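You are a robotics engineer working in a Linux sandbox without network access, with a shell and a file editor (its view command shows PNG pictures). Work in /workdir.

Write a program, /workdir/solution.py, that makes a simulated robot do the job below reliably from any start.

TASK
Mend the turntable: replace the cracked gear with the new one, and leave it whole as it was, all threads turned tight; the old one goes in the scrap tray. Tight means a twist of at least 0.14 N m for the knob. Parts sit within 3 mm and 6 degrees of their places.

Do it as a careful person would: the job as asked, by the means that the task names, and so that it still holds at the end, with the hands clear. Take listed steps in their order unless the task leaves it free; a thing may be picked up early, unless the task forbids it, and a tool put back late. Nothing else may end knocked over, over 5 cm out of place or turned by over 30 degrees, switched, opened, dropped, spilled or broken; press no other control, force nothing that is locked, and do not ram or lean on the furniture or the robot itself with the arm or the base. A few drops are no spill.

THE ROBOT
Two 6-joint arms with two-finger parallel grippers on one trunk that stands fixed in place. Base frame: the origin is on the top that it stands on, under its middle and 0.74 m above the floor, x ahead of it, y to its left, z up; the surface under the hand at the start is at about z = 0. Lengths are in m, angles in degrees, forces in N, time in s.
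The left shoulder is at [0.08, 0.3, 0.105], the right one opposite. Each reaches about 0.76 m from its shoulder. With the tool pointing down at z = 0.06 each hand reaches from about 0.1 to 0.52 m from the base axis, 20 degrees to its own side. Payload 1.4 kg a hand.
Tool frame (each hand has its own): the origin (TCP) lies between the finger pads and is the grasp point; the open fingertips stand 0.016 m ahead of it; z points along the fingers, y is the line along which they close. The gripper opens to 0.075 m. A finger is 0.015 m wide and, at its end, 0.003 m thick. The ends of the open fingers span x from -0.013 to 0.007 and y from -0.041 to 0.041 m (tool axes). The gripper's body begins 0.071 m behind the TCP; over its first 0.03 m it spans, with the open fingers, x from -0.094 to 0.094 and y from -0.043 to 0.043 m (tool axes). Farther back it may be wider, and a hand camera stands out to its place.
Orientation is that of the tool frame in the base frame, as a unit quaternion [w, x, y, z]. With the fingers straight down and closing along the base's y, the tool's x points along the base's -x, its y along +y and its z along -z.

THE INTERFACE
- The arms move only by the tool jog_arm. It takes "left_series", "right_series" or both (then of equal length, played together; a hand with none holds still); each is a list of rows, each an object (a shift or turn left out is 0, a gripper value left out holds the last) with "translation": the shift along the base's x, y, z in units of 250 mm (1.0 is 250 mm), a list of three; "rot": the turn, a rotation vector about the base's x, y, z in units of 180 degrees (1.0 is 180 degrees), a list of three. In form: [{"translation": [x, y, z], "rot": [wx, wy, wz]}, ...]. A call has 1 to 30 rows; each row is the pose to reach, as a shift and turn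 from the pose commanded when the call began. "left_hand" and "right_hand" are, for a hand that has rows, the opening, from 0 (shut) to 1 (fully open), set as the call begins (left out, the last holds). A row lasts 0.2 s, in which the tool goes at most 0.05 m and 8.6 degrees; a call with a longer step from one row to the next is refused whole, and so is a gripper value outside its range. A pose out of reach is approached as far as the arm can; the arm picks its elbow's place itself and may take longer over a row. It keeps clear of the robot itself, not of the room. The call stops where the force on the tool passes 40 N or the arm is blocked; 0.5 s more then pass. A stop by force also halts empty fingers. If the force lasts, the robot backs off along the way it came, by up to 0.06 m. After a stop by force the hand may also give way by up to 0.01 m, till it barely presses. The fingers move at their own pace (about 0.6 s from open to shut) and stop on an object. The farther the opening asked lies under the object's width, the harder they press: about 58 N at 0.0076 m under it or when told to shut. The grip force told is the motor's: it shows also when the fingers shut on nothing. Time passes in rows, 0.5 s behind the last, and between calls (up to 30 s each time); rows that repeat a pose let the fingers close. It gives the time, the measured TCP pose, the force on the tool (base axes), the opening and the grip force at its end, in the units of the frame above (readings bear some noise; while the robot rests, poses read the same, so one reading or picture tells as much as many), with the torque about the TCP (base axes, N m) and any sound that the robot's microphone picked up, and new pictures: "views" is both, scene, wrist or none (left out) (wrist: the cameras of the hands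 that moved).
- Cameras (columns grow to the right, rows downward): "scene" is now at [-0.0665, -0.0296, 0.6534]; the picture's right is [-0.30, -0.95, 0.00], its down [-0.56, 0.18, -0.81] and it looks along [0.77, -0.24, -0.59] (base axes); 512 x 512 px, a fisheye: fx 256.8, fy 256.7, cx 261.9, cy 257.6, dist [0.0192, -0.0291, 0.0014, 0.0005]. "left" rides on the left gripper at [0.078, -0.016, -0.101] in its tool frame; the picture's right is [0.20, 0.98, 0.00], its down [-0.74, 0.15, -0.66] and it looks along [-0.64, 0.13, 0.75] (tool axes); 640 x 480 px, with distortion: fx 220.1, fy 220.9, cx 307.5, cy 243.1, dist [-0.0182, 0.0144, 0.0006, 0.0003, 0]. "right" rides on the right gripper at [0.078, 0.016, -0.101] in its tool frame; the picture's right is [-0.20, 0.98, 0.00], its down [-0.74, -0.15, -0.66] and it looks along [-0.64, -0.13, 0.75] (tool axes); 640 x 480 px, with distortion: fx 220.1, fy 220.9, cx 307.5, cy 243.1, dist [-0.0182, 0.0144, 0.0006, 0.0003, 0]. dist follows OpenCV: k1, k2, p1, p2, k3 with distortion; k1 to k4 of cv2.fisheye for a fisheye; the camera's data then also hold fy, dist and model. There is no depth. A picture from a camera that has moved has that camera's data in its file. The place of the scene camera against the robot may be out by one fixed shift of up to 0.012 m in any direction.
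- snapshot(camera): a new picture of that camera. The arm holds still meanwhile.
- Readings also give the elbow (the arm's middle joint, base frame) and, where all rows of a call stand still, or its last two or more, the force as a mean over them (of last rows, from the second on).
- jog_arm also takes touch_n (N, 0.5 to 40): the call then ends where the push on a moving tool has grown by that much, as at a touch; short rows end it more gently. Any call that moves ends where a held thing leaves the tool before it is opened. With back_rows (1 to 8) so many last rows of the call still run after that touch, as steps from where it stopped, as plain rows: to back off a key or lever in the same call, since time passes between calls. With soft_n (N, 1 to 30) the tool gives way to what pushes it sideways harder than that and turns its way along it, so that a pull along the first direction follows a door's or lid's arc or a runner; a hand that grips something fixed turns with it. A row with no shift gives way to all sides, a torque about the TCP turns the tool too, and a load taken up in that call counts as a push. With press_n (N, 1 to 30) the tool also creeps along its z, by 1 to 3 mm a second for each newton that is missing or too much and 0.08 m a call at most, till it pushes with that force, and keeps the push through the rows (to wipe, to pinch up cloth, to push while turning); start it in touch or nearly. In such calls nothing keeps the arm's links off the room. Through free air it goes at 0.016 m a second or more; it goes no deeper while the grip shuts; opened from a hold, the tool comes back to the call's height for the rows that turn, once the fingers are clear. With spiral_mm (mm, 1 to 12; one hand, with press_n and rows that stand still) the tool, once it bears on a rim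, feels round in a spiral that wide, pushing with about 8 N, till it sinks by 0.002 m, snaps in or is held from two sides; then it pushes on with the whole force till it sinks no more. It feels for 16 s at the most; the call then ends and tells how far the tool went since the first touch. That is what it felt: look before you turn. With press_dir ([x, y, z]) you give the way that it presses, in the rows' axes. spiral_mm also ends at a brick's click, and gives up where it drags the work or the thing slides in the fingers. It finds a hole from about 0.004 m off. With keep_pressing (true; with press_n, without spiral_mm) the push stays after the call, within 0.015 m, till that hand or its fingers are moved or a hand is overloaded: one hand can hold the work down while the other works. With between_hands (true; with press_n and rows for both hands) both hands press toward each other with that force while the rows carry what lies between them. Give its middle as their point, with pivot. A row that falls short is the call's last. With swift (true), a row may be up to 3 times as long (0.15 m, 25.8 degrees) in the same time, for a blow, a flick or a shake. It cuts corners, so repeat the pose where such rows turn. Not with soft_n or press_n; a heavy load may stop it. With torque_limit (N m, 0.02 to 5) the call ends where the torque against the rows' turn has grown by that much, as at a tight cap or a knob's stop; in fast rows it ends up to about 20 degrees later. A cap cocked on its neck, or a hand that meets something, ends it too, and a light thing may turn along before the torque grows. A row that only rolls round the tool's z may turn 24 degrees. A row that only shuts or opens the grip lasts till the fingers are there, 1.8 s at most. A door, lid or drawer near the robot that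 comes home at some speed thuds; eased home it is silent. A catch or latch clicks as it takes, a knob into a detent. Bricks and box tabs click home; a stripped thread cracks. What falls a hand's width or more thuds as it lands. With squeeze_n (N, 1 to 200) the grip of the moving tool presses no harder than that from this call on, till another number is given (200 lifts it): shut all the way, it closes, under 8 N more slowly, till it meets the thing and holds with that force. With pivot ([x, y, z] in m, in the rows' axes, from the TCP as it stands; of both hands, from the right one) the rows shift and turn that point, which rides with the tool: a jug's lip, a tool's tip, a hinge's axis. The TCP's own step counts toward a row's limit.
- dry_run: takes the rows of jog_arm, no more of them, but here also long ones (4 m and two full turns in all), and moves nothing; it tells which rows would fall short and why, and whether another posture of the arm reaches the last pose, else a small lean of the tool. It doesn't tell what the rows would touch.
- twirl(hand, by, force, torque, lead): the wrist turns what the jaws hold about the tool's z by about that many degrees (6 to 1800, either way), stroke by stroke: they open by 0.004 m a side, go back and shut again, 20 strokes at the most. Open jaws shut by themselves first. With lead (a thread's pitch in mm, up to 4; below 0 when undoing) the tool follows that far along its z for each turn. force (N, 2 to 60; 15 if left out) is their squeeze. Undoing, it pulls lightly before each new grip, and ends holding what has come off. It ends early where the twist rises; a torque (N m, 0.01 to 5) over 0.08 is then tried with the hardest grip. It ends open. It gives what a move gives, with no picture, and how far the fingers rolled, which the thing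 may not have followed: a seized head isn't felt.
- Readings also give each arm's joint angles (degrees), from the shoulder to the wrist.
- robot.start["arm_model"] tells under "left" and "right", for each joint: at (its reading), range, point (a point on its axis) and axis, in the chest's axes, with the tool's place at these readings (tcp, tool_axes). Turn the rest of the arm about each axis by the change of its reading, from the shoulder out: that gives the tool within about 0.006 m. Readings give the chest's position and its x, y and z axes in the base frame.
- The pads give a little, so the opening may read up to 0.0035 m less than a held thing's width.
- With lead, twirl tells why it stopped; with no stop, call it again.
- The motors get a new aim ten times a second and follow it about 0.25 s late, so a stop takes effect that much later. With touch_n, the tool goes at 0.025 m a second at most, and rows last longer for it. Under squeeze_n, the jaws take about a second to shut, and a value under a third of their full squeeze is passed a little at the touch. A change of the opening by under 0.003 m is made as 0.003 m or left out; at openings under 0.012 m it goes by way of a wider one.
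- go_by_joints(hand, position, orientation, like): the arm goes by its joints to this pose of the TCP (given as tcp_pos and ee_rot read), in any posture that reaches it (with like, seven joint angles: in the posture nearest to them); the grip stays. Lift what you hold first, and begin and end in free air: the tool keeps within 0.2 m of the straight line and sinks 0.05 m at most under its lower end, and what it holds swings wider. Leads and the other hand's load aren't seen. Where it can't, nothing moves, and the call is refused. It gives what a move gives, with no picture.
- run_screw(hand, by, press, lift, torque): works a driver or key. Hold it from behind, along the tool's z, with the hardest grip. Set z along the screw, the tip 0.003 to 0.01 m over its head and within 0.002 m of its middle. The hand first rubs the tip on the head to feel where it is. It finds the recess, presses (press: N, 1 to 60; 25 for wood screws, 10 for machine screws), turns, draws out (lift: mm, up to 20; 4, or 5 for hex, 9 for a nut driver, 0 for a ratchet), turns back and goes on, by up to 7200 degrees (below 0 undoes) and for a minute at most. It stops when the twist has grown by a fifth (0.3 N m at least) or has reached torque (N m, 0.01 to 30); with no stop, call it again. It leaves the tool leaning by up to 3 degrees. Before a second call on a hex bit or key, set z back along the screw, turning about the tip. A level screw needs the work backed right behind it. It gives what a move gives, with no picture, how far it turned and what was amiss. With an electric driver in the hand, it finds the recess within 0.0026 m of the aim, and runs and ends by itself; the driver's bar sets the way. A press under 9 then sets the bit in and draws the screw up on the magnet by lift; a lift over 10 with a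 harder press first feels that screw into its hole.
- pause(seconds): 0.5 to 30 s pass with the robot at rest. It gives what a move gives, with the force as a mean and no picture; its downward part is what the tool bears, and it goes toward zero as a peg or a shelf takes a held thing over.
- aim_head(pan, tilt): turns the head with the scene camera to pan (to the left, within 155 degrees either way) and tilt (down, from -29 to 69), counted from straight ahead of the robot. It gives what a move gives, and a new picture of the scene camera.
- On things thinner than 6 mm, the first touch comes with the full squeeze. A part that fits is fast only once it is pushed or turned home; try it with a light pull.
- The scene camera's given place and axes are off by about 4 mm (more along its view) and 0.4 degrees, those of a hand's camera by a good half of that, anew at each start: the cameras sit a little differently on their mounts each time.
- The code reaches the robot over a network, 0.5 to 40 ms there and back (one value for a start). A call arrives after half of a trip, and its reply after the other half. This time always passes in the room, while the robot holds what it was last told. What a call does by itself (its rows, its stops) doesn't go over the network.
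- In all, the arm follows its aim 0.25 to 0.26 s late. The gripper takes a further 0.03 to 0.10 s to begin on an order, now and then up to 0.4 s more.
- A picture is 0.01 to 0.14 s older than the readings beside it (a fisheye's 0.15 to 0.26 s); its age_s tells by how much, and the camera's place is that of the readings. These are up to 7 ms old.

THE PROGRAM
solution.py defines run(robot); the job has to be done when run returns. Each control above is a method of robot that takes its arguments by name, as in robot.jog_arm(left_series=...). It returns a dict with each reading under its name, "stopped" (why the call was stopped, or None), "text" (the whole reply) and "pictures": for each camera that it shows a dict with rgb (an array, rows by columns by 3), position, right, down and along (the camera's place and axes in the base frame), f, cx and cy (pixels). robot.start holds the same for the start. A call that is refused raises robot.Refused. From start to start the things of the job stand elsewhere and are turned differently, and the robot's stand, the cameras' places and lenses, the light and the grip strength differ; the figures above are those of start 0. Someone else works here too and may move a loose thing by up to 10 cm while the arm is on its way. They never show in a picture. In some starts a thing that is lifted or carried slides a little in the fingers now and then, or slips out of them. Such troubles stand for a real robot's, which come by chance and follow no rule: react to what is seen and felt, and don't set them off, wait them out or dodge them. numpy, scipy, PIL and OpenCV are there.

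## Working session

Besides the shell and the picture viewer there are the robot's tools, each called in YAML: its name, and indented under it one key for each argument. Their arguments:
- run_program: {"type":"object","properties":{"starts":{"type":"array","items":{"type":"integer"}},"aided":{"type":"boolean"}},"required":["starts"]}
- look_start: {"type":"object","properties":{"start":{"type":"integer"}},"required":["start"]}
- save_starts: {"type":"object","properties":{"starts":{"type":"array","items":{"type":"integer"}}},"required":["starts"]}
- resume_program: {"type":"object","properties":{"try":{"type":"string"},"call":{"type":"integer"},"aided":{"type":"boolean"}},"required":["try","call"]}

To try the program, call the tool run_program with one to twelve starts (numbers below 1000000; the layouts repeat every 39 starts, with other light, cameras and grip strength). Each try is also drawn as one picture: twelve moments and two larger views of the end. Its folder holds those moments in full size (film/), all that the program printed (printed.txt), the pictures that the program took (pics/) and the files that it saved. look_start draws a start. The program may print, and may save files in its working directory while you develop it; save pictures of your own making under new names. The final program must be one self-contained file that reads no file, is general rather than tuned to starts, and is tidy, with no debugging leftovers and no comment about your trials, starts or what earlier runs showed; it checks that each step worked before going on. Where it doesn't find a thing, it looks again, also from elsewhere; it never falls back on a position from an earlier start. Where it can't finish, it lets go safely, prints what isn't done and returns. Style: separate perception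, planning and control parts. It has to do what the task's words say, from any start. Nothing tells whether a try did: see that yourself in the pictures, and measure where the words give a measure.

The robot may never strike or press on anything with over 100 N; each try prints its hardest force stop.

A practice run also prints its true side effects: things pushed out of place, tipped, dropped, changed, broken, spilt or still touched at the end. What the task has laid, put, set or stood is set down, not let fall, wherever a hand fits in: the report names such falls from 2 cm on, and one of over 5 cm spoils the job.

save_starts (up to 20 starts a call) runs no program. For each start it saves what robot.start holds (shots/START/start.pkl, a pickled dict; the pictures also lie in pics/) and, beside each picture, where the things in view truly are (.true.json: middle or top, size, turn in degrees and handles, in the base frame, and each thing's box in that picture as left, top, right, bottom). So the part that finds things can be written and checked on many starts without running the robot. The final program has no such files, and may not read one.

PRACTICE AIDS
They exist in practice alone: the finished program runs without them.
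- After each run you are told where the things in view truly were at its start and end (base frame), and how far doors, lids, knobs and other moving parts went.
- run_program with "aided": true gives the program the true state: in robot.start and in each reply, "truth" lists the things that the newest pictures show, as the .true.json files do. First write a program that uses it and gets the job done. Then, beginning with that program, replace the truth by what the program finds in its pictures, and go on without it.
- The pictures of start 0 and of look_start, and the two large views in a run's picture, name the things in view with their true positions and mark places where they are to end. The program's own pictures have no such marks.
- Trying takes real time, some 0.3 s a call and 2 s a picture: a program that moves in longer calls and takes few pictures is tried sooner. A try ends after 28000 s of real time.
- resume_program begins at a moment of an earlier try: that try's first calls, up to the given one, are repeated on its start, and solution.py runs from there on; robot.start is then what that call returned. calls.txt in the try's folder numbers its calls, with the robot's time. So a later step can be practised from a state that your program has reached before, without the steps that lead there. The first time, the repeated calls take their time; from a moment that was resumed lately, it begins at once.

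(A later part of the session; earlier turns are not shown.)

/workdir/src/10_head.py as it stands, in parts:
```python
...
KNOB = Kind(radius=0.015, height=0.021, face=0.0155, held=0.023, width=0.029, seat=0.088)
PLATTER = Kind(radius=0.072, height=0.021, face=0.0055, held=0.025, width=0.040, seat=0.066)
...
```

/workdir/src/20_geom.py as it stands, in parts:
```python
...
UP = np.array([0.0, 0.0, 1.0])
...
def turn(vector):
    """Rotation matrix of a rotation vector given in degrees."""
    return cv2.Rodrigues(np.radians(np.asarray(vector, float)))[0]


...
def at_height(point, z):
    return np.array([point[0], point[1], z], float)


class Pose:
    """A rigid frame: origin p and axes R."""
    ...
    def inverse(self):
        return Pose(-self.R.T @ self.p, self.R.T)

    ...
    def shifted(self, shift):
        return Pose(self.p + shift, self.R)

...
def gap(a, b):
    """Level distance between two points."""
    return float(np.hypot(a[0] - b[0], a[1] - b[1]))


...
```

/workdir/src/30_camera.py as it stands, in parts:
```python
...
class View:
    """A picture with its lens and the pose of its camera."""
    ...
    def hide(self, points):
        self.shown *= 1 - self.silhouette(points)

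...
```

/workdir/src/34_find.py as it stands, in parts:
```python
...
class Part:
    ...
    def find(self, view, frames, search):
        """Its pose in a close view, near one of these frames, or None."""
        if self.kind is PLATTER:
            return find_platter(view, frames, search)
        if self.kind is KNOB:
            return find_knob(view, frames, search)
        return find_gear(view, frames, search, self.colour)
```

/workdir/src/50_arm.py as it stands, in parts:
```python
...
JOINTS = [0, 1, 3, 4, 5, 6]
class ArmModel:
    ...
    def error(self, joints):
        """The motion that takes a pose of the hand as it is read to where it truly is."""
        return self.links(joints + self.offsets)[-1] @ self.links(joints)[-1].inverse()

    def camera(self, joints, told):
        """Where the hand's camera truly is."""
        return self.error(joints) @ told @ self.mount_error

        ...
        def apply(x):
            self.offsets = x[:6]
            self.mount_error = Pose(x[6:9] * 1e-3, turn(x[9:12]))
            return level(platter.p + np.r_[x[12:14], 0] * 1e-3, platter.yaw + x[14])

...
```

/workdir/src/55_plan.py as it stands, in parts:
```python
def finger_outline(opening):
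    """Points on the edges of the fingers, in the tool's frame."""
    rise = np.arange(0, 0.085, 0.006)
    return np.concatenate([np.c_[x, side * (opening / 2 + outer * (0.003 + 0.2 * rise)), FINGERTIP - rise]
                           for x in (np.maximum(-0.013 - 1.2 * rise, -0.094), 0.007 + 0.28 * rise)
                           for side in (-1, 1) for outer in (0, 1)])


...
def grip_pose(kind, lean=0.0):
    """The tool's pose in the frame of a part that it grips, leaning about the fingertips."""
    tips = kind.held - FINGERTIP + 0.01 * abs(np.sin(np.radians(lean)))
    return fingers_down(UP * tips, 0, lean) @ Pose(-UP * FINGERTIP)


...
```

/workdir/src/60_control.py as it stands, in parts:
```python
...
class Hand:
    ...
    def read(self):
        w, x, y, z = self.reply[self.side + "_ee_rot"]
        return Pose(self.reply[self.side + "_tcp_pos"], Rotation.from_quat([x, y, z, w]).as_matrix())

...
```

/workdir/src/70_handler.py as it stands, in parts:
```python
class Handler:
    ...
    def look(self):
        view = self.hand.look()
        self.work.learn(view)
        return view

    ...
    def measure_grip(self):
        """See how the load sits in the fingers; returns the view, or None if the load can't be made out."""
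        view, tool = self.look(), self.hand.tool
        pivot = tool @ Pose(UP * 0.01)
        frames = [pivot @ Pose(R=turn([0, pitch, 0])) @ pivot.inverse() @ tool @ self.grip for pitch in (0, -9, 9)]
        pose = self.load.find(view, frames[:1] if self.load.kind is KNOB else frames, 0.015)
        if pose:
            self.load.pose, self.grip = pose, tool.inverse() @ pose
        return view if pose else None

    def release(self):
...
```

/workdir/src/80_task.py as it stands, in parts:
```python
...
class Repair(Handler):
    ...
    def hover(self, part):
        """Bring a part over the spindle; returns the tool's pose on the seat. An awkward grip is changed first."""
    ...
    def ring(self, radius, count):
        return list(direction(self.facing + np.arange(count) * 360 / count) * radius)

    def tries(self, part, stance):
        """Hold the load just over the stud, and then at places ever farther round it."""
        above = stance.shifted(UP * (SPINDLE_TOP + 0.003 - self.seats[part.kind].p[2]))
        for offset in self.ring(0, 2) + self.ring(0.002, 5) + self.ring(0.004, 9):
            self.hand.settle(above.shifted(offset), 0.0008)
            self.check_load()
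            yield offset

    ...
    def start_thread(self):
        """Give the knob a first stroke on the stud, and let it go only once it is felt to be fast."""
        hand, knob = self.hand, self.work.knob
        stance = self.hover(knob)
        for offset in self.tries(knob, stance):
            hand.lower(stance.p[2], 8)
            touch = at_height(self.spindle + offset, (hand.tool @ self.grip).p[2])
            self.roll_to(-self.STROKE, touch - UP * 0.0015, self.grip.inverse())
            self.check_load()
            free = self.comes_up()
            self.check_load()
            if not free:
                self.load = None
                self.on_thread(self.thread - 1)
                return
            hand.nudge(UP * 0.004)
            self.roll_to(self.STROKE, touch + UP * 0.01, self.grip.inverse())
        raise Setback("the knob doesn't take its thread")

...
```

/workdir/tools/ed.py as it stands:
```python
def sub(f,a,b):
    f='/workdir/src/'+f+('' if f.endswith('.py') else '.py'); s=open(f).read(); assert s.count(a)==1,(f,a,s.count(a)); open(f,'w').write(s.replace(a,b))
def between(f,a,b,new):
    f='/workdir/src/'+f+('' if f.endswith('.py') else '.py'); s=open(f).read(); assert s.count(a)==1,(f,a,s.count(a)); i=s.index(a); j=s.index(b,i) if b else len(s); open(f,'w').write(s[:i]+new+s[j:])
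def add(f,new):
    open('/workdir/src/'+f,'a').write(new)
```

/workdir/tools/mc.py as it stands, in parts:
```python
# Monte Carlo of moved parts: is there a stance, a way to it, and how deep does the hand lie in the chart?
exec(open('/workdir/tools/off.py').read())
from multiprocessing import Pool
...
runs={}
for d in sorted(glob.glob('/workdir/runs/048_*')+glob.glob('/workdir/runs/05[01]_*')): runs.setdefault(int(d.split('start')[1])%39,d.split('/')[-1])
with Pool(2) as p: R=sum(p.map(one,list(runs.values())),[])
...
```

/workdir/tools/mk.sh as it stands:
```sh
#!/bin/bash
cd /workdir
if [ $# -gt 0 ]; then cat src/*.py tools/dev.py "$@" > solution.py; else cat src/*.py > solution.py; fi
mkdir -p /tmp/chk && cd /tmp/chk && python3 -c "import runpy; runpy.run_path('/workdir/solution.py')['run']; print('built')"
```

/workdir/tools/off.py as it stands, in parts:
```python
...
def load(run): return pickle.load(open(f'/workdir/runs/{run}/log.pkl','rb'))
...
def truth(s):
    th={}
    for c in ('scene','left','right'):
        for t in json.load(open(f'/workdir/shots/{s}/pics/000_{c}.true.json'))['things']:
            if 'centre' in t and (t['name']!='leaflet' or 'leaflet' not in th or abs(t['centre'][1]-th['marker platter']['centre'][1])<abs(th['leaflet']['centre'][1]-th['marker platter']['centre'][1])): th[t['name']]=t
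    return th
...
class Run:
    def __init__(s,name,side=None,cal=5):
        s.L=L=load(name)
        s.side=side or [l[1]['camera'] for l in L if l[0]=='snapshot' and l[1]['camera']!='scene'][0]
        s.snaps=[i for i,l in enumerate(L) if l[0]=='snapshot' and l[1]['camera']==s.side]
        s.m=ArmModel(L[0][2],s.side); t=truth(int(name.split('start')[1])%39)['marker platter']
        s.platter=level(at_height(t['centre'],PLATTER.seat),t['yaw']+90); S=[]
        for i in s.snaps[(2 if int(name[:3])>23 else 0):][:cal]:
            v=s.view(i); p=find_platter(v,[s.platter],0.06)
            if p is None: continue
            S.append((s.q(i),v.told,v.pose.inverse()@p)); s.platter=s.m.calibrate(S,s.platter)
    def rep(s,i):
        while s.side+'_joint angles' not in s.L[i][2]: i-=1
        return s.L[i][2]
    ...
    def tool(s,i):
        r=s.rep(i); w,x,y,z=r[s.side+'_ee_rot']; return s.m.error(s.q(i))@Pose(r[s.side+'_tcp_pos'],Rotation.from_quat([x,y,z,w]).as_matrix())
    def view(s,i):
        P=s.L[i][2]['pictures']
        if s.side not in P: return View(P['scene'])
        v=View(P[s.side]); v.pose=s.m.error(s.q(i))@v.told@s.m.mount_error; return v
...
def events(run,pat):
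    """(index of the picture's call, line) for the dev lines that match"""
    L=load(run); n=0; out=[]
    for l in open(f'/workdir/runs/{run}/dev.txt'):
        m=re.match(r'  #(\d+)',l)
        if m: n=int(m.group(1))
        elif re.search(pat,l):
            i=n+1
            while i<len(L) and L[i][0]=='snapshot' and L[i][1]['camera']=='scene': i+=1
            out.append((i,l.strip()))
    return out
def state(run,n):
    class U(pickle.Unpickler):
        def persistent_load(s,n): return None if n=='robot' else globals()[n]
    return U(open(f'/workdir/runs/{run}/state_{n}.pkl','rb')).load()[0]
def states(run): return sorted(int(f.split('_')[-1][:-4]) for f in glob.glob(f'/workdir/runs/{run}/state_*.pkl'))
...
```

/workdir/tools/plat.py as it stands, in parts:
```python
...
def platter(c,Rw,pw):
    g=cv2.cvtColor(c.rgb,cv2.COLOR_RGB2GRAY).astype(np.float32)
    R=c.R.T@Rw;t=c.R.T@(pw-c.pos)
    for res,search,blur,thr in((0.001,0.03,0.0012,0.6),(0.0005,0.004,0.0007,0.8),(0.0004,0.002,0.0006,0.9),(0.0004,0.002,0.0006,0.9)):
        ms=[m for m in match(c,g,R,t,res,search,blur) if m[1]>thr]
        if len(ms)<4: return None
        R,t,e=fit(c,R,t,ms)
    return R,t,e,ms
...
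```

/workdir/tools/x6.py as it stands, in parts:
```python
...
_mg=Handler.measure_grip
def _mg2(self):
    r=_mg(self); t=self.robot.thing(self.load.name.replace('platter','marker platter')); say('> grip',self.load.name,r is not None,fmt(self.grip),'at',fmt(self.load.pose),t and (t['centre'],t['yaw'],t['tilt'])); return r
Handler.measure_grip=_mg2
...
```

```bash
cd /workdir && for b in 048 050 051 060; do python3 tools/near.py $b | grep -o "^[0-9_a-z]*\|screw tight:[a-z]*=[0-9]*" | tr '\n' ' ' ; echo; done; awk '/STEP screw the knob/{f=1} f' runs/061_start222/dev.txt | head -75 | cut -c1-210
```

```text
048_start149 048_start174 048_start176 048_start177 048_start178 048_start179 048_start180 048_start181 048_start182 screw tight:low=5 048_start183 048_start184 048_start185 
050_start186 050_start187 050_start188 050_start189 screw tight:low=3 050_start190 050_start191 screw tight:short=1 050_start192 050_start193 050_start194 screw tight:low=3 050_start195 screw tight:short=1 050_start196 050_start197 
051_start149 051_start188 051_start196 051_start198 051_start199 screw tight:unseen=84 051_start200 051_start201 screw tight:short=1 051_start204 051_start205 051_start206 051_start207 051_start208 
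060_start111 060_start149 060_start183 screw tight:down=31 screw tight:short=1 060_start188 060_start198 060_start222 screw tight:down=8 screw tight:short=1 060_start223 screw tight:unseen=2 060_start226 
>> STEP screw the knob on tight 227 279s
>> CHECKPOINT 227 8
  #228 280.6s series=1 hand=0.6 [277.3 -95.3 129.9 | 46.5 -1.1 3.2] F [2.1, 1.1, 0.1] Mz -0.03 w 45.0 0.0
  #229 dry_run every row is in reach
  #230 283.1s series=7 [216.6 40.6 71.5 | 69.1 -0.7 2.0] F [-3.0, -6.3, -0.9] Mz 0.09 w 45.0 0.1
> measure knob True [220.6 37.5 4.4 | 64.1 -0.1 0.3] ([0.222, 0.036, 0.011], -32.0, 0)
  #232 284.4s series=3 [219.6 42.5 46.1 | 68.8 -0.8 2.0] F [-0.9, -1.7, 2.4] Mz 0.04 w 45.0 0.0
> measure knob True [220.7 36.7 4.4 | 64.1 -0.1 0.3] ([0.222, 0.036, 0.011], -32.0, 0)
  #234 286.2s series=6 [222.1 42.5 28.8 | 68.6 -1.2 1.3] F [-1.2, 0.0, 1.9] Mz 0.05 w 45.0 0.0
  #235 287.2s series=1 hand=0.0 [221.8 42.7 28.5 | 68.7 -1.0 1.3] F [-2.5, -6.1, 0.5] Mz 0.02 w 27.9 55.9
  #236 289.7s series=7 touch_n=25 [222.1 43.0 63.7 | 68.8 -0.9 1.2] F [1.1, 0.6, -3.1] Mz 0.03 w 27.9 56.1
> grip knob True [2.4 -0.8 22.9 | 0.6 -0.1 -0.6] at [221.4 35.5 39.5 | 64.2 -0.1 0.2] ([0.224, 0.036, 0.045], -32.0, 3)
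  #238 dry_run every row is in reach
  #239 293.0s series=12 [276.5 -89.9 137.0 | 135.9 -1.3 -2.0] F [3.0, 4.2, 1.8] Mz -0.04 w 27.9 55.7
> grip knob True [3.0 -0.2 22.9 | 0.6 -0.1 -0.6] at [277.8 -100.2 112.9 | 131.3 0.2 -0.7] ([0.276, -0.098, 0.121], 35.0, 3)
  #241 294.9s series=6 [274.3 -92.7 124.4 | 137.2 -1.3 -0.6] F [-0.1, 1.4, 1.7] Mz -0.04 w 27.9 56.2
  #242 296.6s series=6 [276.2 -89.2 123.9 | 137.2 -1.6 -1.5] F [-0.5, -0.3, 2.0] Mz 0.0 w 27.9 55.8
  #243 298.4s series=6 [274.5 -91.8 121.6 | 137.2 -1.5 -1.0] F [2.8, 4.6, 3.0] Mz 0.02 w 27.9 55.9
  #244 300.1s series=6 [275.3 -89.2 123.4 | 137.2 -1.6 -1.2] F [0.3, 1.2, 2.3] Mz 0.03 w 27.9 55.9
  #245 301.3s series=4 touch_n=8 [275.1 -89.3 121.4 | 137.2 -1.4 -1.1] F [-2.0, -4.2, -1.2] Mz 0.02 w 27.9 55.9 stopped in row 3: TOUCH; aim on line
  #246 304.1s series=11 swift=True [275.4 -98.5 122.8 | -42.1 1.3 -0.7] F [3.6, 3.0, 3.1] Mz 0.05 w 27.9 56.0
  #247 305.0s series=2 [277.1 -97.8 125.1 | -43.0 1.2 -0.4] F [-0.1, 0.5, -2.6] Mz 0.09 w 27.9 56.3
  #248 306.0s series=2 [278.1 -96.4 127.7 | -43.0 1.1 0.0] F [0.7, 0.9, -1.9] Mz 0.06 w 27.9 55.9
  #249 307.1s series=3 [278.5 -95.8 132.3 | -43.0 1.0 0.2] F [0.3, 0.0, -3.3] Mz 0.08 w 27.9 56.0
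  #250 309.9s series=11 swift=True [275.5 -91.3 131.1 | 135.0 -1.6 -1.4] F [3.0, 3.8, 2.2] Mz -0.06 w 27.9 56.5
  #251 311.9s series=6 [276.5 -88.9 122.3 | 137.6 -1.7 -1.8] F [0.3, -1.5, -1.2] Mz -0.06 w 27.9 55.8
  #252 313.6s series=6 [275.2 -89.4 125.0 | 137.7 -1.7 -1.3] F [-0.4, -1.1, 2.4] Mz -0.03 w 27.9 55.7
  #253 315.4s series=6 [274.4 -88.9 124.2 | 137.5 -1.7 -1.2] F [-0.5, 0.0, 2.1] Mz 0.02 w 27.9 56.4
  #254 317.1s series=6 [275.0 -89.4 123.9 | 136.9 -1.7 -1.3] F [1.1, 1.6, 1.4] Mz 0.05 w 27.9 55.3
  #255 318.3s series=4 touch_n=8 [274.5 -89.6 121.6 | 136.9 -1.4 -1.3] F [-3.0, -4.1, -1.5] Mz -0.02 w 27.9 55.7 stopped in row 3: TOUCH; aim on line
  #256 321.1s series=11 swift=True [274.0 -98.2 123.0 | -42.1 1.7 -0.4] F [3.9, 1.7, 4.1] Mz 0.04 w 27.9 56.4
  #257 322.0s series=2 [275.8 -96.4 125.5 | -43.1 1.6 0.2] F [-0.2, -0.5, -3.1] Mz 0.07 w 27.9 56.1
  #258 323.0s series=2 [277.6 -94.6 128.8 | -43.1 1.4 0.7] F [-1.3, -1.0, -2.7] Mz 0.05 w 27.9 55.6
  #259 324.1s series=3 [278.7 -94.3 133.2 | -43.1 1.4 0.9] F [-3.6, -2.6, -1.8] Mz 0.04 w 27.9 56.2
  #260 326.9s series=11 swift=True [274.4 -89.8 130.5 | 135.3 -1.6 -0.9] F [3.2, 4.0, 1.7] Mz -0.04 w 27.9 55.4
  #261 328.7s series=6 [278.0 -87.8 122.9 | 137.3 -1.6 -1.6] F [2.3, 2.5, 1.5] Mz -0.05 w 27.9 56.0
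  #262 330.4s series=6 [275.6 -88.3 124.1 | 137.6 -1.6 -1.3] F [2.4, 2.0, 1.6] Mz 0.03 w 27.9 56.1
  #263 332.2s series=6 [277.1 -87.4 124.8 | 137.4 -1.6 -1.5] F [0.0, 0.1, 1.9] Mz 0.05 w 27.9 56.5
  #264 333.9s series=6 [275.9 -88.2 122.4 | 136.8 -1.6 -1.3] F [1.0, 0.7, 2.7] Mz 0.09 w 27.9 56.2
  #265 335.0s series=4 touch_n=8 [276.6 -88.8 121.7 | 136.8 -1.4 -1.3] F [-3.6, -3.3, -1.6] Mz -0.01 w 27.9 56.0 stopped in row 3: TOUCH; aim on line
  #266 337.8s series=11 swift=True [278.7 -97.4 123.2 | -42.5 1.1 0.1] F [3.9, 3.3, 1.5] Mz 0.04 w 27.9 56.3
  #267 338.8s series=2 [279.9 -95.9 126.2 | -43.0 1.0 0.3] F [0.6, 0.4, -2.9] Mz 0.04 w 27.9 56.1
  #268 339.7s series=2 [279.8 -96.1 129.6 | -43.0 1.0 0.3] F [-0.1, 0.2, -3.4] Mz 0.03 w 27.9 55.7
  #269 340.9s series=3 [280.5 -95.7 134.1 | -43.0 0.9 0.5] F [-1.3, -1.2, -2.9] Mz 0.09 w 27.9 56.2
  #270 343.6s series=11 swift=True [276.9 -88.8 132.9 | 135.1 -1.5 -0.9] F [3.2, 4.5, 1.4] Mz -0.06 w 27.9 55.8
  #271 345.4s series=6 [275.3 -87.7 122.7 | 137.6 -1.7 -1.4] F [2.6, 3.4, 2.6] Mz -0.06 w 27.9 56.1
  #272 347.1s series=6 [274.7 -86.7 122.9 | 137.8 -1.7 -1.4] F [3.3, 2.2, 1.2] Mz 0.0 w 27.9 55.8
  #273 348.9s series=6 [274.4 -86.8 123.8 | 137.3 -1.6 -1.3] F [0.0, 0.4, 1.6] Mz 0.02 w 27.9 56.4
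  #274 350.6s series=6 [272.2 -89.0 121.5 | 137.2 -1.6 -1.0] F [3.5, 3.1, 5.0] Mz 0.07 w 27.9 55.9
  #275 351.9s series=4 touch_n=8 [272.9 -90.1 121.6 | 137.1 -1.4 -1.7] F [-3.7, -4.0, -0.6] Mz -0.03 w 27.9 55.8 stopped in row 4: TOUCH; aim on line
  #276 354.7s series=11 swift=True [272.6 -97.0 122.8 | -41.7 1.7 0.5] F [2.0, 1.2, 4.7] Mz 0.07 w 27.9 55.7
  #277 355.7s series=2 [275.7 -94.3 126.7 | -42.7 1.4 1.2] F [-3.7, -2.2, -2.5] Mz 0.05 w 27.9 55.9
  #278 356.8s series=3 [276.7 -94.4 130.4 | -42.8 1.5 1.3] F [-3.0, -2.1, -3.5] Mz 0.03 w 27.9 56.5
  #279 359.6s series=11 swift=True [272.1 -88.5 130.1 | 135.4 -1.9 -0.2] F [3.4, 3.7, 1.7] Mz -0.06 w 27.9 56.0
  #280 361.4s series=6 [273.8 -90.4 121.9 | 137.6 -1.9 -1.2] F [1.8, 4.9, 4.4] Mz -0.06 w 27.9 55.8
  #281 363.1s series=6 [273.7 -90.6 123.5 | 137.7 -1.4 -1.2] F [3.3, 4.1, 2.2] Mz 0.05 w 27.9 55.8
  #282 364.9s series=6 [271.9 -89.2 124.6 | 137.4 -1.4 -1.8] F [-0.3, -1.3, -0.6] Mz 0.04 w 27.9 55.9
  #283 366.6s series=6 [272.7 -88.8 124.1 | 137.1 -1.4 -1.7] F [0.7, -0.7, 2.6] Mz 0.06 w 27.9 55.4
  #284 367.8s series=4 touch_n=8 [273.1 -89.7 121.8 | 137.1 -1.0 -1.7] F [-2.8, -3.5, -2.4] Mz 0.04 w 27.9 55.7 stopped in row 3: TOUCH; aim on line
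  #285 370.6s series=11 swift=True [273.2 -99.8 123.0 | -42.0 1.7 -0.7] F [2.6, 0.8, 5.6] Mz 0.05 w 27.9 56.3
  #286 371.6s series=2 [274.9 -97.5 125.7 | -43.3 1.6 -0.1] F [0.5, 0.0, -3.1] Mz 0.07 w 27.9 55.7
  #287 372.5s series=2 [277.6 -96.7 128.7 | -43.4 1.6 0.5] F [-1.6, -1.0, -3.2] Mz 0.01 w 27.9 55.6
  #288 373.7s series=3 [277.7 -96.1 133.2 | -43.4 1.5 0.6] F [-1.8, -1.7, -2.2] Mz 0.05 w 27.9 56.2
  #289 376.4s series=11 swift=True [275.9 -90.8 131.2 | 134.8 -1.6 -1.1] F [3.1, 3.9, 2.2] Mz -0.05 w 27.9 55.8
  #290 378.2s series=6 [273.4 -92.1 123.7 | 137.7 -1.4 -1.2] F [3.8, 2.5, 1.8] Mz -0.05 w 27.9 56.0
  #291 379.9s series=6 [273.8 -90.8 124.4 | 137.7 -1.5 -1.4] F [0.6, 0.7, 1.7] Mz -0.02 w 27.9 56.3
  #292 381.7s series=6 [275.1 -90.5 124.1 | 137.6 -1.5 -1.7] F [0.2, 0.4, 1.7] Mz 0.03 w 27.9 56.1
  #293 383.5s series=6 [275.7 -91.7 123.0 | 136.8 -1.5 -1.5] F [-1.0, 1.1, 2.1] Mz 0.02 w 27.9 56.2
  #294 384.6s series=4 touch_n=8 [277.2 -92.2 121.9 | 136.8 -1.1 -1.9] F [-1.1, -2.6, -3.5] Mz 0.12 w 28.2 55.4 stopped in row 3: TOUCH; aim on line
  #295 387.4s series=11 swift=True [275.1 -97.3 121.6 | -41.1 1.5 1.1] F [2.3, 3.4, -4.9] Mz 0.1 w 28.2 55.9
  #296 388.3s series=2 [274.8 -97.1 122.5 | -42.3 1.3 0.6] F [-10.9, -4.0, -24.0] Mz 0.07 w 27.9 56.4
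  #297 389.2s series=2 [275.1 -97.0 121.8 | -42.6 1.3 0.8] F [2.8, 4.9, -2.6] Mz 0.11 w 27.9 55.5
  #298 390.2s series=1 hand=0.6 [275.5 -97.0 122.2 | -43.1 1.2 0.8] F [0.6, 0.9, -0.8] Mz 0.07 w 45.0 0.0
  #299 393.0s series=11 swift=True [276.6 -91.0 118.1 | 135.3 -2.0 -0.0] F [4.0, 3.7, 0.7] Mz -0.07 w 45.0 0.1
  #300 393.9s series=1 hand=0.0 [277.0 -90.9 118.2 | 136.0 -2.0 -0.2] F [2.1, 0.9, -0.1] Mz -0.08 w 28.2 56.2
```

```bash
cd /workdir && awk '/STEP screw the knob/{f=1} f' runs/061_start223/dev.txt | head -72 | cut -c1-190; grep "^> knob" runs/061_start223/dev.txt | head -1;  grep "^> measure platter" runs/061_start223/dev.txt | tail -1
```

```text
>> STEP screw the knob on tight 214 281s
>> CHECKPOINT 214 8
  #215 282.2s series=1 hand=0.6 [274.9 -102.8 124.6 | 42.0 1.0 3.5] F [-0.9, 0.6, -2.8] Mz 0.02 w 45.0 0.1
  #216 dry_run every row is in reach
  #217 284.7s series=7 [219.0 34.7 63.1 | 65.6 1.0 3.5] F [-3.0, -5.5, -1.4] Mz -0.07 w 45.0 0.0
> measure knob True [227.3 35.2 2.7 | 63.2 0.2 0.5] ([0.221, 0.041, 0.011], -2.0, 0)
  #219 285.9s series=3 [218.5 35.4 38.6 | 65.7 0.9 3.5] F [-1.0, -2.3, 2.0] Mz -0.03 w 45.0 0.0
> measure knob True [226.6 35.2 2.7 | 63.2 0.2 0.5] ([0.221, 0.041, 0.011], -2.0, 0)
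  #221 287.7s series=6 [217.8 36.3 23.6 | 66.1 1.1 3.4] F [-0.2, -1.4, 2.1] Mz -0.07 w 45.0 0.0
  #222 289.6s series=1 hand=0.0 [217.4 36.1 22.4 | 66.2 1.0 3.3] F [4.2, 6.3, 4.6] Mz -0.01 w 28.2 51.8
  #223 292.1s series=7 touch_n=25 [216.9 37.2 60.8 | 66.4 0.9 3.2] F [1.0, 0.3, -3.1] Mz -0.03 w 28.2 51.6
> grip knob True [1.1 0.5 23.1 | 0.5 0.1 -0.5] at [223.9 36.0 41.2 | 63.4 0.1 0.4] ([0.219, 0.043, 0.048], -1.0, 1)
  #225 dry_run every row is in reach
  #226 295.3s series=12 [275.8 -99.3 130.3 | 133.6 -2.9 0.2] F [2.7, 3.8, 1.8] Mz -0.02 w 28.2 51.9
> grip knob True [0.2 0.4 23.1 | 0.5 0.1 -0.5] at [283.2 -104.8 112.9 | 130.6 0.2 -0.7] ([0.276, -0.097, 0.122], 66.0, 0)
  #228 297.1s series=6 [273.5 -103.1 117.9 | 134.2 -3.0 1.4] F [0.6, 1.1, 1.1] Mz -0.03 w 28.2 51.9
  #229 298.8s series=6 [275.0 -99.7 116.6 | 134.1 -3.3 0.7] F [-1.7, -1.6, 0.9] Mz 0.02 w 28.2 52.0
  #230 300.6s series=6 [273.9 -100.2 116.9 | 134.3 -3.1 0.8] F [0.9, -0.6, 2.4] Mz 0.03 w 28.2 51.9
  #231 301.7s series=4 touch_n=8 [274.5 -101.7 114.0 | 134.2 -2.9 0.6] F [-3.3, -3.5, -2.5] Mz 0.0 w 28.2 52.3 stopped in row 3: TOUCH; aim on line
  #232 304.5s series=11 swift=True [269.6 -101.6 118.5 | -45.0 3.1 -1.5] F [3.1, 0.3, 7.3] Mz 0.09 w 28.2 52.0
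  #233 305.4s series=2 [271.8 -99.7 120.9 | -46.0 2.9 -1.1] F [-2.3, -1.7, -2.9] Mz 0.02 w 28.2 51.9
  #234 306.4s series=2 [273.2 -99.0 123.7 | -46.0 2.9 -0.6] F [-1.1, -1.2, -2.6] Mz 0.07 w 28.2 51.3
  #235 307.5s series=3 [273.5 -98.5 128.5 | -46.1 2.8 -0.5] F [-2.4, -2.2, -3.1] Mz 0.04 w 28.2 52.3
  #236 310.2s series=11 swift=True [274.3 -100.6 123.6 | 132.3 -3.4 1.6] F [4.0, 3.8, 2.3] Mz -0.05 w 28.2 52.2
  #237 312.0s series=6 [274.3 -99.3 115.8 | 134.3 -3.5 1.0] F [3.2, 3.5, 2.1] Mz -0.04 w 28.2 51.8
  #238 313.7s series=6 [274.9 -99.0 117.6 | 134.3 -3.4 0.7] F [1.4, 1.5, 2.0] Mz -0.03 w 28.2 52.2
  #239 315.5s series=6 [274.1 -99.1 117.6 | 134.3 -3.4 0.8] F [1.3, 0.9, 2.5] Mz 0.06 w 28.2 52.0
  #240 317.2s series=6 [273.3 -99.8 115.5 | 134.3 -3.3 1.0] F [3.5, 3.0, 1.8] Mz 0.03 w 28.2 51.8
  #241 318.4s series=4 touch_n=8 [273.7 -100.8 113.9 | 134.5 -2.8 0.4] F [-2.6, -3.1, -1.8] Mz 0.02 w 28.2 51.8 stopped in row 4: TOUCH; aim on line
  #242 321.2s series=11 swift=True [268.6 -103.0 118.5 | -44.9 3.4 -1.3] F [3.2, 1.0, 8.3] Mz 0.07 w 28.2 52.3
  #243 322.1s series=2 [270.9 -101.1 121.8 | -45.9 3.3 -0.7] F [-1.6, -1.1, -2.1] Mz 0.07 w 28.2 51.7
  #244 323.1s series=2 [272.4 -100.1 124.9 | -45.9 3.2 -0.4] F [-3.2, -2.4, -2.5] Mz 0.04 w 28.2 52.1
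  #245 324.2s series=3 [271.9 -100.0 129.0 | -45.8 3.2 -0.4] F [-2.0, -0.5, -2.9] Mz 0.05 w 28.2 51.7
  #246 326.9s series=11 swift=True [273.3 -101.7 123.7 | 132.2 -3.2 1.5] F [3.8, 2.9, 1.7] Mz -0.04 w 28.2 52.0
  #247 328.7s series=6 [276.3 -98.2 117.7 | 134.5 -3.2 0.9] F [1.4, 0.4, 1.3] Mz -0.06 w 28.2 51.9
  #248 330.4s series=6 [276.0 -99.3 115.4 | 134.4 -3.2 0.9] F [0.9, 1.1, 2.1] Mz 0.01 w 28.2 52.6
  #249 331.6s series=4 touch_n=8 [276.1 -100.3 113.9 | 134.4 -2.9 0.6] F [-4.5, -2.7, -1.1] Mz -0.01 w 28.2 51.7 stopped in row 4: TOUCH; aim on line
  #250 334.5s series=11 swift=True [270.5 -101.0 118.6 | -45.0 3.1 -1.5] F [3.7, 1.6, 5.7] Mz 0.09 w 28.2 52.1
  #251 335.4s series=2 [272.6 -99.3 121.6 | -45.9 2.9 -1.0] F [-0.1, 0.1, -1.6] Mz 0.06 w 28.2 52.6
  #252 336.4s series=2 [274.6 -97.8 125.0 | -45.9 2.9 -0.5] F [-2.7, -2.0, -2.0] Mz 0.05 w 28.2 52.5
  #253 337.5s series=3 [275.2 -97.6 129.2 | -45.9 2.8 -0.4] F [-3.6, -1.7, -2.3] Mz 0.06 w 28.2 52.2
  #254 340.3s series=11 swift=True [274.9 -100.2 124.2 | 132.5 -3.1 1.7] F [2.8, 4.4, 1.5] Mz -0.02 w 28.2 51.8
  #255 342.0s series=6 [273.7 -97.6 115.8 | 134.4 -3.2 0.9] F [3.3, 3.2, 1.7] Mz -0.03 w 28.2 52.1
  #256 343.7s series=6 [273.5 -98.6 116.9 | 134.3 -3.2 0.9] F [2.9, 2.2, 1.4] Mz -0.04 w 28.2 52.1
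  #257 345.0s series=4 touch_n=8 [273.9 -100.0 114.2 | 134.3 -2.8 0.5] F [-3.8, -3.3, -2.6] Mz 0.0 w 28.2 52.2 stopped in row 4: TOUCH; aim on line
  #258 347.7s series=11 swift=True [268.6 -101.0 118.5 | -44.9 3.2 -1.3] F [2.5, 1.7, 5.7] Mz 0.1 w 28.2 52.1
  #259 348.7s series=2 [270.4 -100.2 120.7 | -45.7 3.2 -1.1] F [-2.5, -0.5, -2.6] Mz 0.05 w 28.2 51.6
  #260 349.6s series=2 [271.3 -99.1 123.3 | -45.7 3.1 -0.8] F [-0.2, -0.2, -3.0] Mz 0.09 w 28.2 52.0
  #261 350.7s series=3 [271.6 -98.4 127.7 | -45.7 3.0 -0.6] F [-1.9, -1.8, -2.0] Mz 0.05 w 28.2 52.1
  #262 353.5s series=11 swift=True [273.2 -99.9 123.7 | 132.5 -3.2 1.6] F [3.8, 3.3, 1.8] Mz -0.05 w 28.2 52.0
  #263 355.2s series=6 [271.8 -100.8 116.4 | 134.0 -3.2 1.1] F [2.5, 2.9, 1.7] Mz -0.03 w 28.2 52.2
  #264 356.5s series=4 touch_n=8 [271.6 -102.0 114.1 | 134.2 -2.8 0.7] F [-3.2, -3.4, -2.5] Mz 0.04 w 28.2 51.4 stopped in row 4: TOUCH; aim on line
  #265 359.2s series=11 swift=True [268.1 -101.4 118.8 | -44.7 3.2 -1.1] F [3.0, 1.8, 5.9] Mz 0.07 w 28.2 52.0
  #266 360.2s series=2 [269.6 -100.1 120.9 | -45.6 3.1 -0.8] F [0.6, -0.1, -4.0] Mz 0.02 w 28.2 52.0
  #267 361.1s series=2 [271.1 -99.5 124.9 | -45.6 3.0 -0.5] F [-0.1, 0.4, -1.7] Mz 0.05 w 28.2 52.1
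  #268 362.2s series=3 [270.1 -100.3 127.6 | -45.7 3.1 -0.7] F [0.9, 0.5, -3.6] Mz 0.01 w 28.2 52.0
  #269 365.0s series=11 swift=True [270.5 -102.1 123.8 | 132.3 -3.1 1.8] F [3.5, 3.8, 1.8] Mz -0.1 w 28.2 52.9
  #270 366.7s series=6 [274.1 -101.2 116.6 | 134.8 -3.2 1.0] F [4.1, 4.9, 0.8] Mz -0.05 w 28.2 51.6
  #271 368.4s series=6 [273.5 -101.0 117.6 | 134.8 -3.2 0.7] F [2.0, 2.3, 2.1] Mz 0.03 w 28.2 52.6
  #272 370.2s series=6 [274.8 -102.5 116.4 | 134.2 -3.3 0.5] F [1.2, 1.4, 1.2] Mz 0.05 w 28.2 52.2
  #273 371.9s series=6 [273.9 -101.4 117.2 | 133.7 -3.2 0.6] F [0.6, 0.3, 2.0] Mz 0.03 w 28.2 51.8
  #274 373.1s series=4 touch_n=8 [274.2 -102.7 114.1 | 133.4 -3.1 0.7] F [-4.4, -3.5, -1.3] Mz 0.01 w 28.2 52.0 stopped in row 3: TOUCH; aim on line
  #275 375.6s series=10 swift=True [273.8 -100.7 116.7 | -44.5 3.1 -0.8] F [0.9, 1.7, 1.9] Mz 0.08 w 28.2 52.2
  #276 376.6s series=2 [273.2 -100.9 117.9 | -45.1 3.2 -1.0] F [-7.1, -2.5, -18.4] Mz 0.07 w 28.2 52.1
  #277 377.5s series=2 [273.9 -100.7 117.0 | -45.2 3.2 -0.9] F [2.4, 4.1, 0.2] Mz 0.05 w 28.2 51.6
  #278 378.4s series=1 hand=0.6 [274.1 -101.3 117.2 | -45.7 3.2 -0.9] F [3.9, 2.7, 2.4] Mz 0.08 w 45.3 0.1
  #279 381.2s series=11 swift=True [275.9 -102.7 110.7 | 132.2 -3.0 1.8] F [3.8, 3.8, 1.6] Mz -0.05 w 45.3 0.1
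  #280 382.1s series=1 hand=0.0 [276.4 -102.4 110.6 | 133.1 -3.0 1.7] F [3.5, 4.1, 2.5] Mz -0.08 w 28.2 51.3
  #281 384.7s series=10 swift=True torque_limit=0.3 [272.5 -99.1 114.3 | -43.8 3.1 -0.5] F [0.7, -1.1, 0.4] Mz 0.05 w 28.2 52.4
  #282 385.6s series=1 hand=0.6 [272.9 -99.4 114.1 | -45.5 3.3 -0.6] F [4.1, 3.1, 1.5] Mz 0.03 w 45.3 0.1
  #283 388.1s series=10 swift=True [273.9 -101.2 109.7 | 132.8 -2.9 1.6] F [3.7, 3.0, 1.7] Mz -0.05 w 45.3 0.0
  #284 389.1s series=1 hand=0.0 [275.0 -100.5 109.7 | 133.3 -3.0 1.4] F [0.3, -0.9, 0.4] Mz -0.02 w 28.2 52.0
> knob [281.7 -106.0 88.0 | 0.0 0.0 0.0] platt [281.7 -106.0 66.0 | -1.3 0.0 0.0] crack None new g [168.3 -179.7 -0.8 | -1.6 0.9 -0.0] tray [267.3 -306.0 0.0 | 90.0 0.0 0.0] housing [281.7 -106.0 0.0 | 0.0 0.0 0.0]
> measure platter True [280.7 -106.1 66.7 | -1.0 0.0 -0.0] ([0.277, -0.1, 0.077], -90.0, 0)
```

```bash
cd /workdir && cat > /tmp/c.py <<'EOF'
exec(open('/workdir/tools/off.py').read())
from multiprocessing import Pool
def one(run):
  try:
    L=load(run); n=states(run)[-1]
    lines=open(f'/workdir/runs/{run}/dev.txt').read().split('>> STEP screw the knob on tight')
    if len(lines)!=2: return run+' skip'
    n=int(lines[1].split()[0]); job=state(run,n); side=job.hand.side; m=job.hand.model
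    lows=[i for i in range(n,len(L)) if L[i][1].get('touch_n')==8]
    i=max(j for j in range(n,lows[0]) if L[j][0]=='snapshot' and L[j][1]['camera']==side)
    j=i
    while side+'_joint angles' not in L[j][2]: j-=1
    q=np.array(L[j][2][side+'_joint angles'])[JOINTS]
    v=View(L[i][2]['pictures'][side]); v.pose=m.camera(q,v.told)
    r=L[j][2]; w,x,y,z=r[side+'_ee_rot']; tool=m.error(q)@Pose(r[side+'_tcp_pos'],Rotation.from_quat([x,y,z,w]).as_matrix())
    v.hide(tool.apply(finger_outline(0.04)))
    seat=job.seats[PLATTER]
    p=job.work.platter.find(v,[seat],0.01)
    k=job.work.knob.find(v,[tool@grip_pose(KNOB).inverse()],0.015)
    T={t['name']:np.array(t['centre']) for t in L[i][2]['truth'] if 'centre' in t}
    F=turn(UP*job.facing)
    rel=lambda d:np.round(d@F*1e3,1)
    true=T['knob']-T['marker platter']-UP*(0.0105-0.0105)
    offs=(job.ring(0,2)+job.ring(0.002,5)+job.ring(0.004,9))[len(lows)-1]
    return '%s tries %d took %s | seen-seat %s | err of model %s | err if seen %s'%(run,len(lows),rel(offs)[:2],p and rel(p.p-seat.p),rel(k.p-seat.p-true)[:2],p and rel(k.p-p.p-true)[:2])
  except Exception as e: return run+' '+repr(e)
runs=[d.split('/')[-1] for d in sorted(glob.glob('/workdir/runs/06[01]_*')+glob.glob('/workdir/runs/048_*')+glob.glob('/workdir/runs/050_*'))]
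with Pool(2) as p: print('\n'.join(p.map(one,runs)))
EOF
python3 /tmp/c.py; sed -n 1,110p src/34_find.py
```

```text
048_start149 tries 1 took [0. 0.] | seen-seat [-0.5 -1.2  0.8] | err of model [-0.6 -2.2] | err if seen [-0.1 -0.9]
048_start174 tries 1 took [0. 0.] | seen-seat [-0.4 -0.2  0.5] | err of model [-0.6 -0.7] | err if seen [-0.3 -0.5]
048_start176 tries 1 took [0. 0.] | seen-seat [-1.1 -0.5  0.1] | err of model [-0.9 -1.5] | err if seen [ 0.2 -1. ]
048_start177 tries 1 took [0. 0.] | seen-seat [-0.  -0.6  0.4] | err of model [ 0.5 -1.8] | err if seen [ 0.5 -1.2]
048_start178 tries 2 took [0. 0.] | seen-seat [-0.2  0.2  0.8] | err of model [-0.1 -0.9] | err if seen [ 0.1 -1.1]
048_start179 tries 1 took [0. 0.] | seen-seat [ 0.2 -0.5  0.1] | err of model [ 0.9 -0.6] | err if seen [ 0.7 -0.1]
048_start180 tries 1 took [0. 0.] | seen-seat [-0.9 -0.4  0.5] | err of model [-0.8 -1.6] | err if seen [ 0.2 -1.2]
048_start181 tries 1 took [0. 0.] | seen-seat [-0.7 -0.4  0.4] | err of model [-1.1 -3. ] | err if seen [-0.4 -2.5]
048_start182 tries 5 took [-1.6  1.2] | seen-seat [-1.  -1.   0.4] | err of model [-1.  -2.6] | err if seen [ 0.1 -1.5]
048_start183 tries 1 took [0. 0.] | seen-seat [-0.  -1.5  0.5] | err of model [ 0.6 -1.1] | err if seen [0.6 0.4]
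048_start184 tries 1 took [0. 0.] | seen-seat [-0.2 -0.2 -0.2] | err of model [ 0.8 -0.4] | err if seen [ 1.1 -0.2]
048_start185 tries 1 took [0. 0.] | seen-seat [-0.   0.2  1. ] | err of model [ 0.4 -0.3] | err if seen [ 0.4 -0.4]
050_start186 tries 1 took [0. 0.] | seen-seat [-0.5 -0.8  0.5] | err of model [-0.6 -2.5] | err if seen [-0.1 -1.7]
050_start187 tries 1 took [0. 0.] | seen-seat [-0.4  0.2  1.1] | err of model [-0.8 -1.7] | err if seen [-0.4 -2. ]
050_start188 tries 1 took [0. 0.] | seen-seat [ 0.  -1.6  0.5] | err of model [-0.3 -1.8] | err if seen [-0.3 -0.2]
050_start189 tries 3 took [ 2. -0.] | seen-seat [ 0.3 -0.8  0.8] | err of model [ 0.4 -1.4] | err if seen [ 0.1 -0.6]
050_start190 tries 1 took [0. 0.] | seen-seat [-0.7  0.   1.6] | err of model [-1.6 -0.9] | err if seen [-0.9 -0.9]
050_start191 tries 1 took [0. 0.] | seen-seat [-1.2  0.3  0.7] | err of model [-1.4 -0.1] | err if seen [-0.2 -0.4]
050_start192 tries 2 took [0. 0.] | seen-seat [-0.3 -0.3  0.9] | err of model [ 0.3 -2. ] | err if seen [ 0.6 -1.7]
050_start193 tries 1 took [0. 0.] | seen-seat [-0.6 -1.1  0.7] | err of model [-0.7 -1. ] | err if seen [-0.   0.1]
050_start194 tries 3 took [ 2. -0.] | seen-seat [-0.4 -1.5  0.5] | err of model [-0.3 -2.2] | err if seen [ 0.2 -0.7]
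050_start195 tries 1 took [0. 0.] | seen-seat [ 0.1 -0.8  0.9] | err of model [ 0.9 -0.7] | err if seen [0.8 0.1]
050_start196 tries 2 took [0. 0.] | seen-seat [ 0.2 -0.2  1. ] | err of model [ 0.5 -1.4] | err if seen [ 0.3 -1.1]
050_start197 tries 1 took [0. 0.] | seen-seat [ 0.  -0.3  0.9] | err of model [ 1.4 -0.7] | err if seen [ 1.4 -0.4]
060_start111 tries 1 took [0. 0.] | seen-seat [ 0.4 -0.8  0.6] | err of model [ 0.1 -0.8] | err if seen [-0.3  0. ]
060_start149 tries 1 took [0. 0.] | seen-seat [-0.5 -1.8  0.9] | err of model [-0.7 -2.6] | err if seen [-0.2 -0.8]
060_start183 skip
060_start188 tries 1 took [0. 0.] | seen-seat [-0.6 -1.5  0.3] | err of model [-0.8 -1.1] | err if seen [-0.2  0.5]
060_start198 tries 2 took [0. 0.] | seen-seat [-0.   0.   0.8] | err of model [-0.1 -0.1] | err if seen [-0.  -0.1]
060_start222 skip
060_start223 tries 1 took [0. 0.] | seen-seat [0.  0.2 0.1] | err of model [ 0.1 -0.4] | err if seen [ 0.1 -0.6]
060_start226 tries 1 took [0. 0.] | seen-seat [-0.5 -0.7  0.7] | err of model [-0.4 -1.7] | err if seen [ 0. -1.]
061_start111 tries 2 took [0. 0.] | seen-seat [-0.3 -1.2  1. ] | err of model [-0.1 -3.5] | err if seen [ 0.2 -2.3]
061_start176 tries 1 took [0. 0.] | seen-seat [-1.1 -0.3  0.1] | err of model [ 0.5 -0.2] | err if seen [1.6 0.1]
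061_start180 tries 1 took [0. 0.] | seen-seat [-0.4  0.4  0.5] | err of model [-0.  -1.1] | err if seen [ 0.4 -1.5]
061_start183 tries 1 took [0. 0.] | seen-seat [ 0.1 -1.2  0.8] | err of model [ 0.2 -1.8] | err if seen [ 0.2 -0.6]
061_start192 tries 1 took [0. 0.] | seen-seat [0.1 0.1 0.8] | err of model [0.5 0. ] | err if seen [ 0.5 -0. ]
061_start194 tries 5 took [-1.6  1.2] | seen-seat [-0.2 -1.1  0.5] | err of model [-0.1 -2.8] | err if seen [ 0.1 -1.7]
061_start195 tries 2 took [0. 0.] | seen-seat [-0.1 -0.1  1. ] | err of model [0.6 0. ] | err if seen [0.7 0.1]
061_start196 tries 1 took [0. 0.] | seen-seat [0.2 0.3 0.8] | err of model [ 1.  -0.8] | err if seen [ 0.8 -1. ]
061_start198 tries 1 took [0. 0.] | seen-seat [-0.7 -1.   0.3] | err of model [ 0.7 -1.3] | err if seen [ 1.4 -0.3]
061_start200 tries 1 took [0. 0.] | seen-seat [-0.4  0.3  0.3] | err of model [ 0.2 -1.2] | err if seen [ 0.7 -1.4]
061_start222 tries 6 took [-1.6 -1.2] | seen-seat [-0.1 -1.   0.9] | err of model [ 0.7 -3.1] | err if seen [ 0.8 -2.2]
061_start223 tries 6 took [-1.6 -1.2] | seen-seat [-0.4 -1.1  0.1] | err of model [ 0.8 -3.2] | err if seen [ 1.1 -2.1]


def face_grid(frame, kind, half, step):
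    return plane_grid(frame @ Pose(UP * kind.face), half, step)


@lru_cache(maxsize=None)
def platter_template(yaw, step):
    points = plane_grid(level((0, 0, 0), -yaw), PLATTER.radius + 2 * step, step / 2)
    radius = np.hypot(points[..., 0], points[..., 1])
    picture = np.where(radius < PLATTER.radius, 1.0, 0.3)
    for index, centre in enumerate(MARKER_PATTERN.centres):
        picture *= draw_marker(index, points[..., 0] - centre[0], points[..., 1] - centre[1])
    picture[(radius < 0.028) | (radius > PLATTER.radius + 0.005)] = 0.6
    return ndimage.gaussian_filter(picture, 1.5)[::2, ::2].astype(np.float32)


def spot_platter(view, frame, search):
    """Score and rough pose of the platter, if it lies in the x-y plane of a frame."""
    step = 0.0024
    image = view.sample(view.red, face_grid(frame, PLATTER, search + PLATTER.radius, step / 2))
    image = np.sqrt(np.maximum(cv2.GaussianBlur(image, (0, 0), 1)[::2, ::2], 0))
    image[::2] += 0.5    # keeps the correlation defined where the picture is blank
    spots = [peak(cv2.matchTemplate(image, platter_template(yaw, step), cv2.TM_CCOEFF_NORMED)) + (yaw,)
             for yaw in range(0, 360, 6)]
    score, offset, yaw = max(spots, key=lambda spot: spot[0])
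    return score, frame @ level(np.r_[offset * step, 0], yaw)


def read_markers(view, centre, search):
    """Rough poses of a platter near a point, however it lies: one for each marker that a hand's camera can read."""
    if view.fisheye:
        return []
    codes = [cv2.aruco.Dictionary.getByteListFromBits(np.uint8(bits[2:-2, 2:-2])) for bits in MARKER_BITS]
    outlines, indices, _ = cv2.aruco.ArucoDetector(cv2.aruco.Dictionary(np.vstack(codes), 5, 1)).detectMarkers(view.rgb)
    corners = np.array([[-1, -1, 0], [-1, 1, 0], [1, 1, 0], [1, -1, 0]]) * MARKER_SIDE / 2
    lens, poses = np.r_[np.c_[np.diag(view.focal), view.centre], [UP]], []
    for outline, index in zip(outlines, np.ravel(indices)):
        _, rotation, shift = cv2.solvePnP(corners + MARKER_PATTERN.centres[index], outline[0], lens, view.dist,
                                          flags=cv2.SOLVEPNP_IPPE)
        poses.append(view.pose @ Pose(shift.ravel(), cv2.Rodrigues(rotation)[0]))
    return [pose for pose in poses if gap(pose.p, centre) < search + 0.02 and pose.p[2] > -0.015 and pose.tilt < 45]


def find_platter(view, frames, search):
    spots = (spot_platter(view, frame, search)[1] for frame in frames)
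    guesses = chain(frames, read_markers(view, frames[0].p, search), spots)
    return next(filter(None, (MARKER_PATTERN.track(view, guess) for guess in guesses)), None)


def spot_teeth(view, frame, search, colour):
    """Score and rough pose of a gear of this colour, if it lies in the x-y plane of a frame."""
    step = 0.0006
    x, y, _ = np.moveaxis(plane_grid(Pose(), GEAR.radius + 0.002, step), -1, 0)
    ring, face = np.exp(-((np.hypot(x, y) - 0.0257) / 0.0018) ** 2), np.hypot(x, y) < 0.022
    grid = face_grid(frame, GEAR, search + GEAR.radius, step)
    image = np.log(np.maximum(view.sample(view.red, grid), 0) + 10)
    detail = image - cv2.GaussianBlur(image, (0, 0), 0.002 / step)
    detail /= np.sqrt(cv2.GaussianBlur(detail ** 2, (0, 0), 0.003 / step) + 0.03 ** 2)
    cosine, sine = (correlate(detail, ring * wave(TEETH * np.arctan2(y, x)) / ring.sum()) for wave in (np.cos, np.sin))
    strength = np.hypot(cosine, sine) * (correlate(view.sample(view.colours[colour], grid), face / face.sum()) > 0.4)
    score, offset = peak(strength)
    best = np.argmax(strength)
    return score, frame @ level(np.r_[offset * step, 0], heading([cosine.flat[best], sine.flat[best]]) / TEETH)


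def find_gear(view, frames, search, colour):
    score, guess = max((spot_teeth(view, frame, search, colour) for frame in frames), key=lambda spot: spot[0])
    return TOOTH_PATTERN.track(view, guess, stiffness=0.1) if score > 0.2 else None


def correlate(image, kernel):
    return cv2.matchTemplate(image.astype(np.float32), kernel.astype(np.float32), cv2.TM_CCORR)


def spot_shapes(view, evidence, frame, half, search, step, rim):
    """Places in the x-y plane of a frame where the evidence fills an outline but not its rim, the best first."""
    points = plane_grid(Pose(), np.linalg.norm(half) + rim, step)
    image = view.sample(evidence, plane_grid(frame, search + np.linalg.norm(half) + rim, step))
    yaws = range(0, 180, 10) if len(half) > 1 else [0]
    scores = []
    for yaw in yaws:
        outside = Solid(level((0, 0, 0), yaw), half, 0).outside(points)
        within, around = outside < 0, (outside > 0.3 * rim) & (outside < rim)
        scores.append(correlate(image, within / within.sum() - around / around.sum()))
    best, turns = np.max(scores, 0), np.argmax(scores, 0)
    cells = np.argwhere((best == ndimage.maximum_filter(best, int(2 * half[0] / step))) & (best > 0.3))
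    spots = [(best[i, j], frame @ level(np.r_[([i, j] - (np.array(best.shape) - 1) / 2) * step, 0], yaws[turns[i, j]]))
             for i, j in cells]
    return sorted(spots, key=lambda spot: -spot[0])


def spot_discs(view, frame, search, kind, colour, least):
    """Rough poses of round patches of a part's size and colour, the best first."""
    evidence = view.colours[colour] - 0.5 * view.colours["bench"]
    spots = spot_shapes(view, evidence, frame @ Pose(UP * kind.face), (kind.radius,), search, 0.002, 0.016)
    return [pose @ Pose(-UP * kind.face) for score, pose in spots if score > least]


def find_fallen_gear(view, centre, search, colour):
    """Pose of a gear at any height and tilt, sought along the line of sight to each patch of its colour; or None."""
    turns = [turn([x, y, 0]) for x, y in product(range(-40, 41, 8), repeat=2) if np.hypot(x, y) < 42]
    for spot in spot_discs(view, Pose(at_height(centre, 0.02)), search + 0.02, GEAR, colour, 0.5)[:3]:
        sight = spot.apply(UP * GEAR.face) - view.pose.p
        faces = [view.pose.p + sight * (z - view.pose.p[2]) / sight[2] for z in np.arange(0.012, 0.08, 0.008)]
        gear = find_gear(view, [Pose(face - R[:, 2] * GEAR.face, R) for face in faces for R in turns], 0.01, colour)
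        if gear:
            return gear
    return None
```

```bash
cd /workdir && grep -n "measure_grip" src/*.py && python3 - <<'EOF'
exec(open('/workdir/tools/ed.py').read())
sub('70_handler','''        """See how the load sits in the fingers; returns the view, or None if the load can't be made out."""
''','''        """See how the load sits in the fingers."""
''')
sub('70_handler','''        return view if pose else None
''','')
sub('80_task','''        hand, knob = self.hand, self.work.knob
        stance = self.hover(knob)
        for offset in self.tries(knob, stance):
''','''        hand, knob = self.hand, self.work.knob
        stance = self.hover(knob)
        platter = self.work.platter.find(self.look(), [self.seats[PLATTER]], 0.01)
        if platter and gap(platter.p, self.spindle) < 0.004:
            stance = stance.shifted(at_height(platter.p - self.spindle, 0))
        for offset in self.tries(knob, stance):
''')
s=open('/workdir/tools/x6.py').read()
s=s.replace("r=_mg(self); t=","g=self.grip; _mg(self); r=None if g is self.grip else 1; t=")
open('/workdir/tools/x6.py','w').write(s)
EOF
python3 tools/lint.py; tools/mk.sh tools/x6.py
```

```text
src/70_handler.py:187:    def measure_grip(self):
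src/70_handler.py:219:        self.measure_grip()
src/70_handler.py:225:                self.measure_grip()
src/80_task.py:187:        self.measure_grip()
src/80_task.py:223:            self.measure_grip()
src/80_task.py:229:            self.measure_grip()
undefined set() set()
unused [] []
long [] lines 1656
built
```

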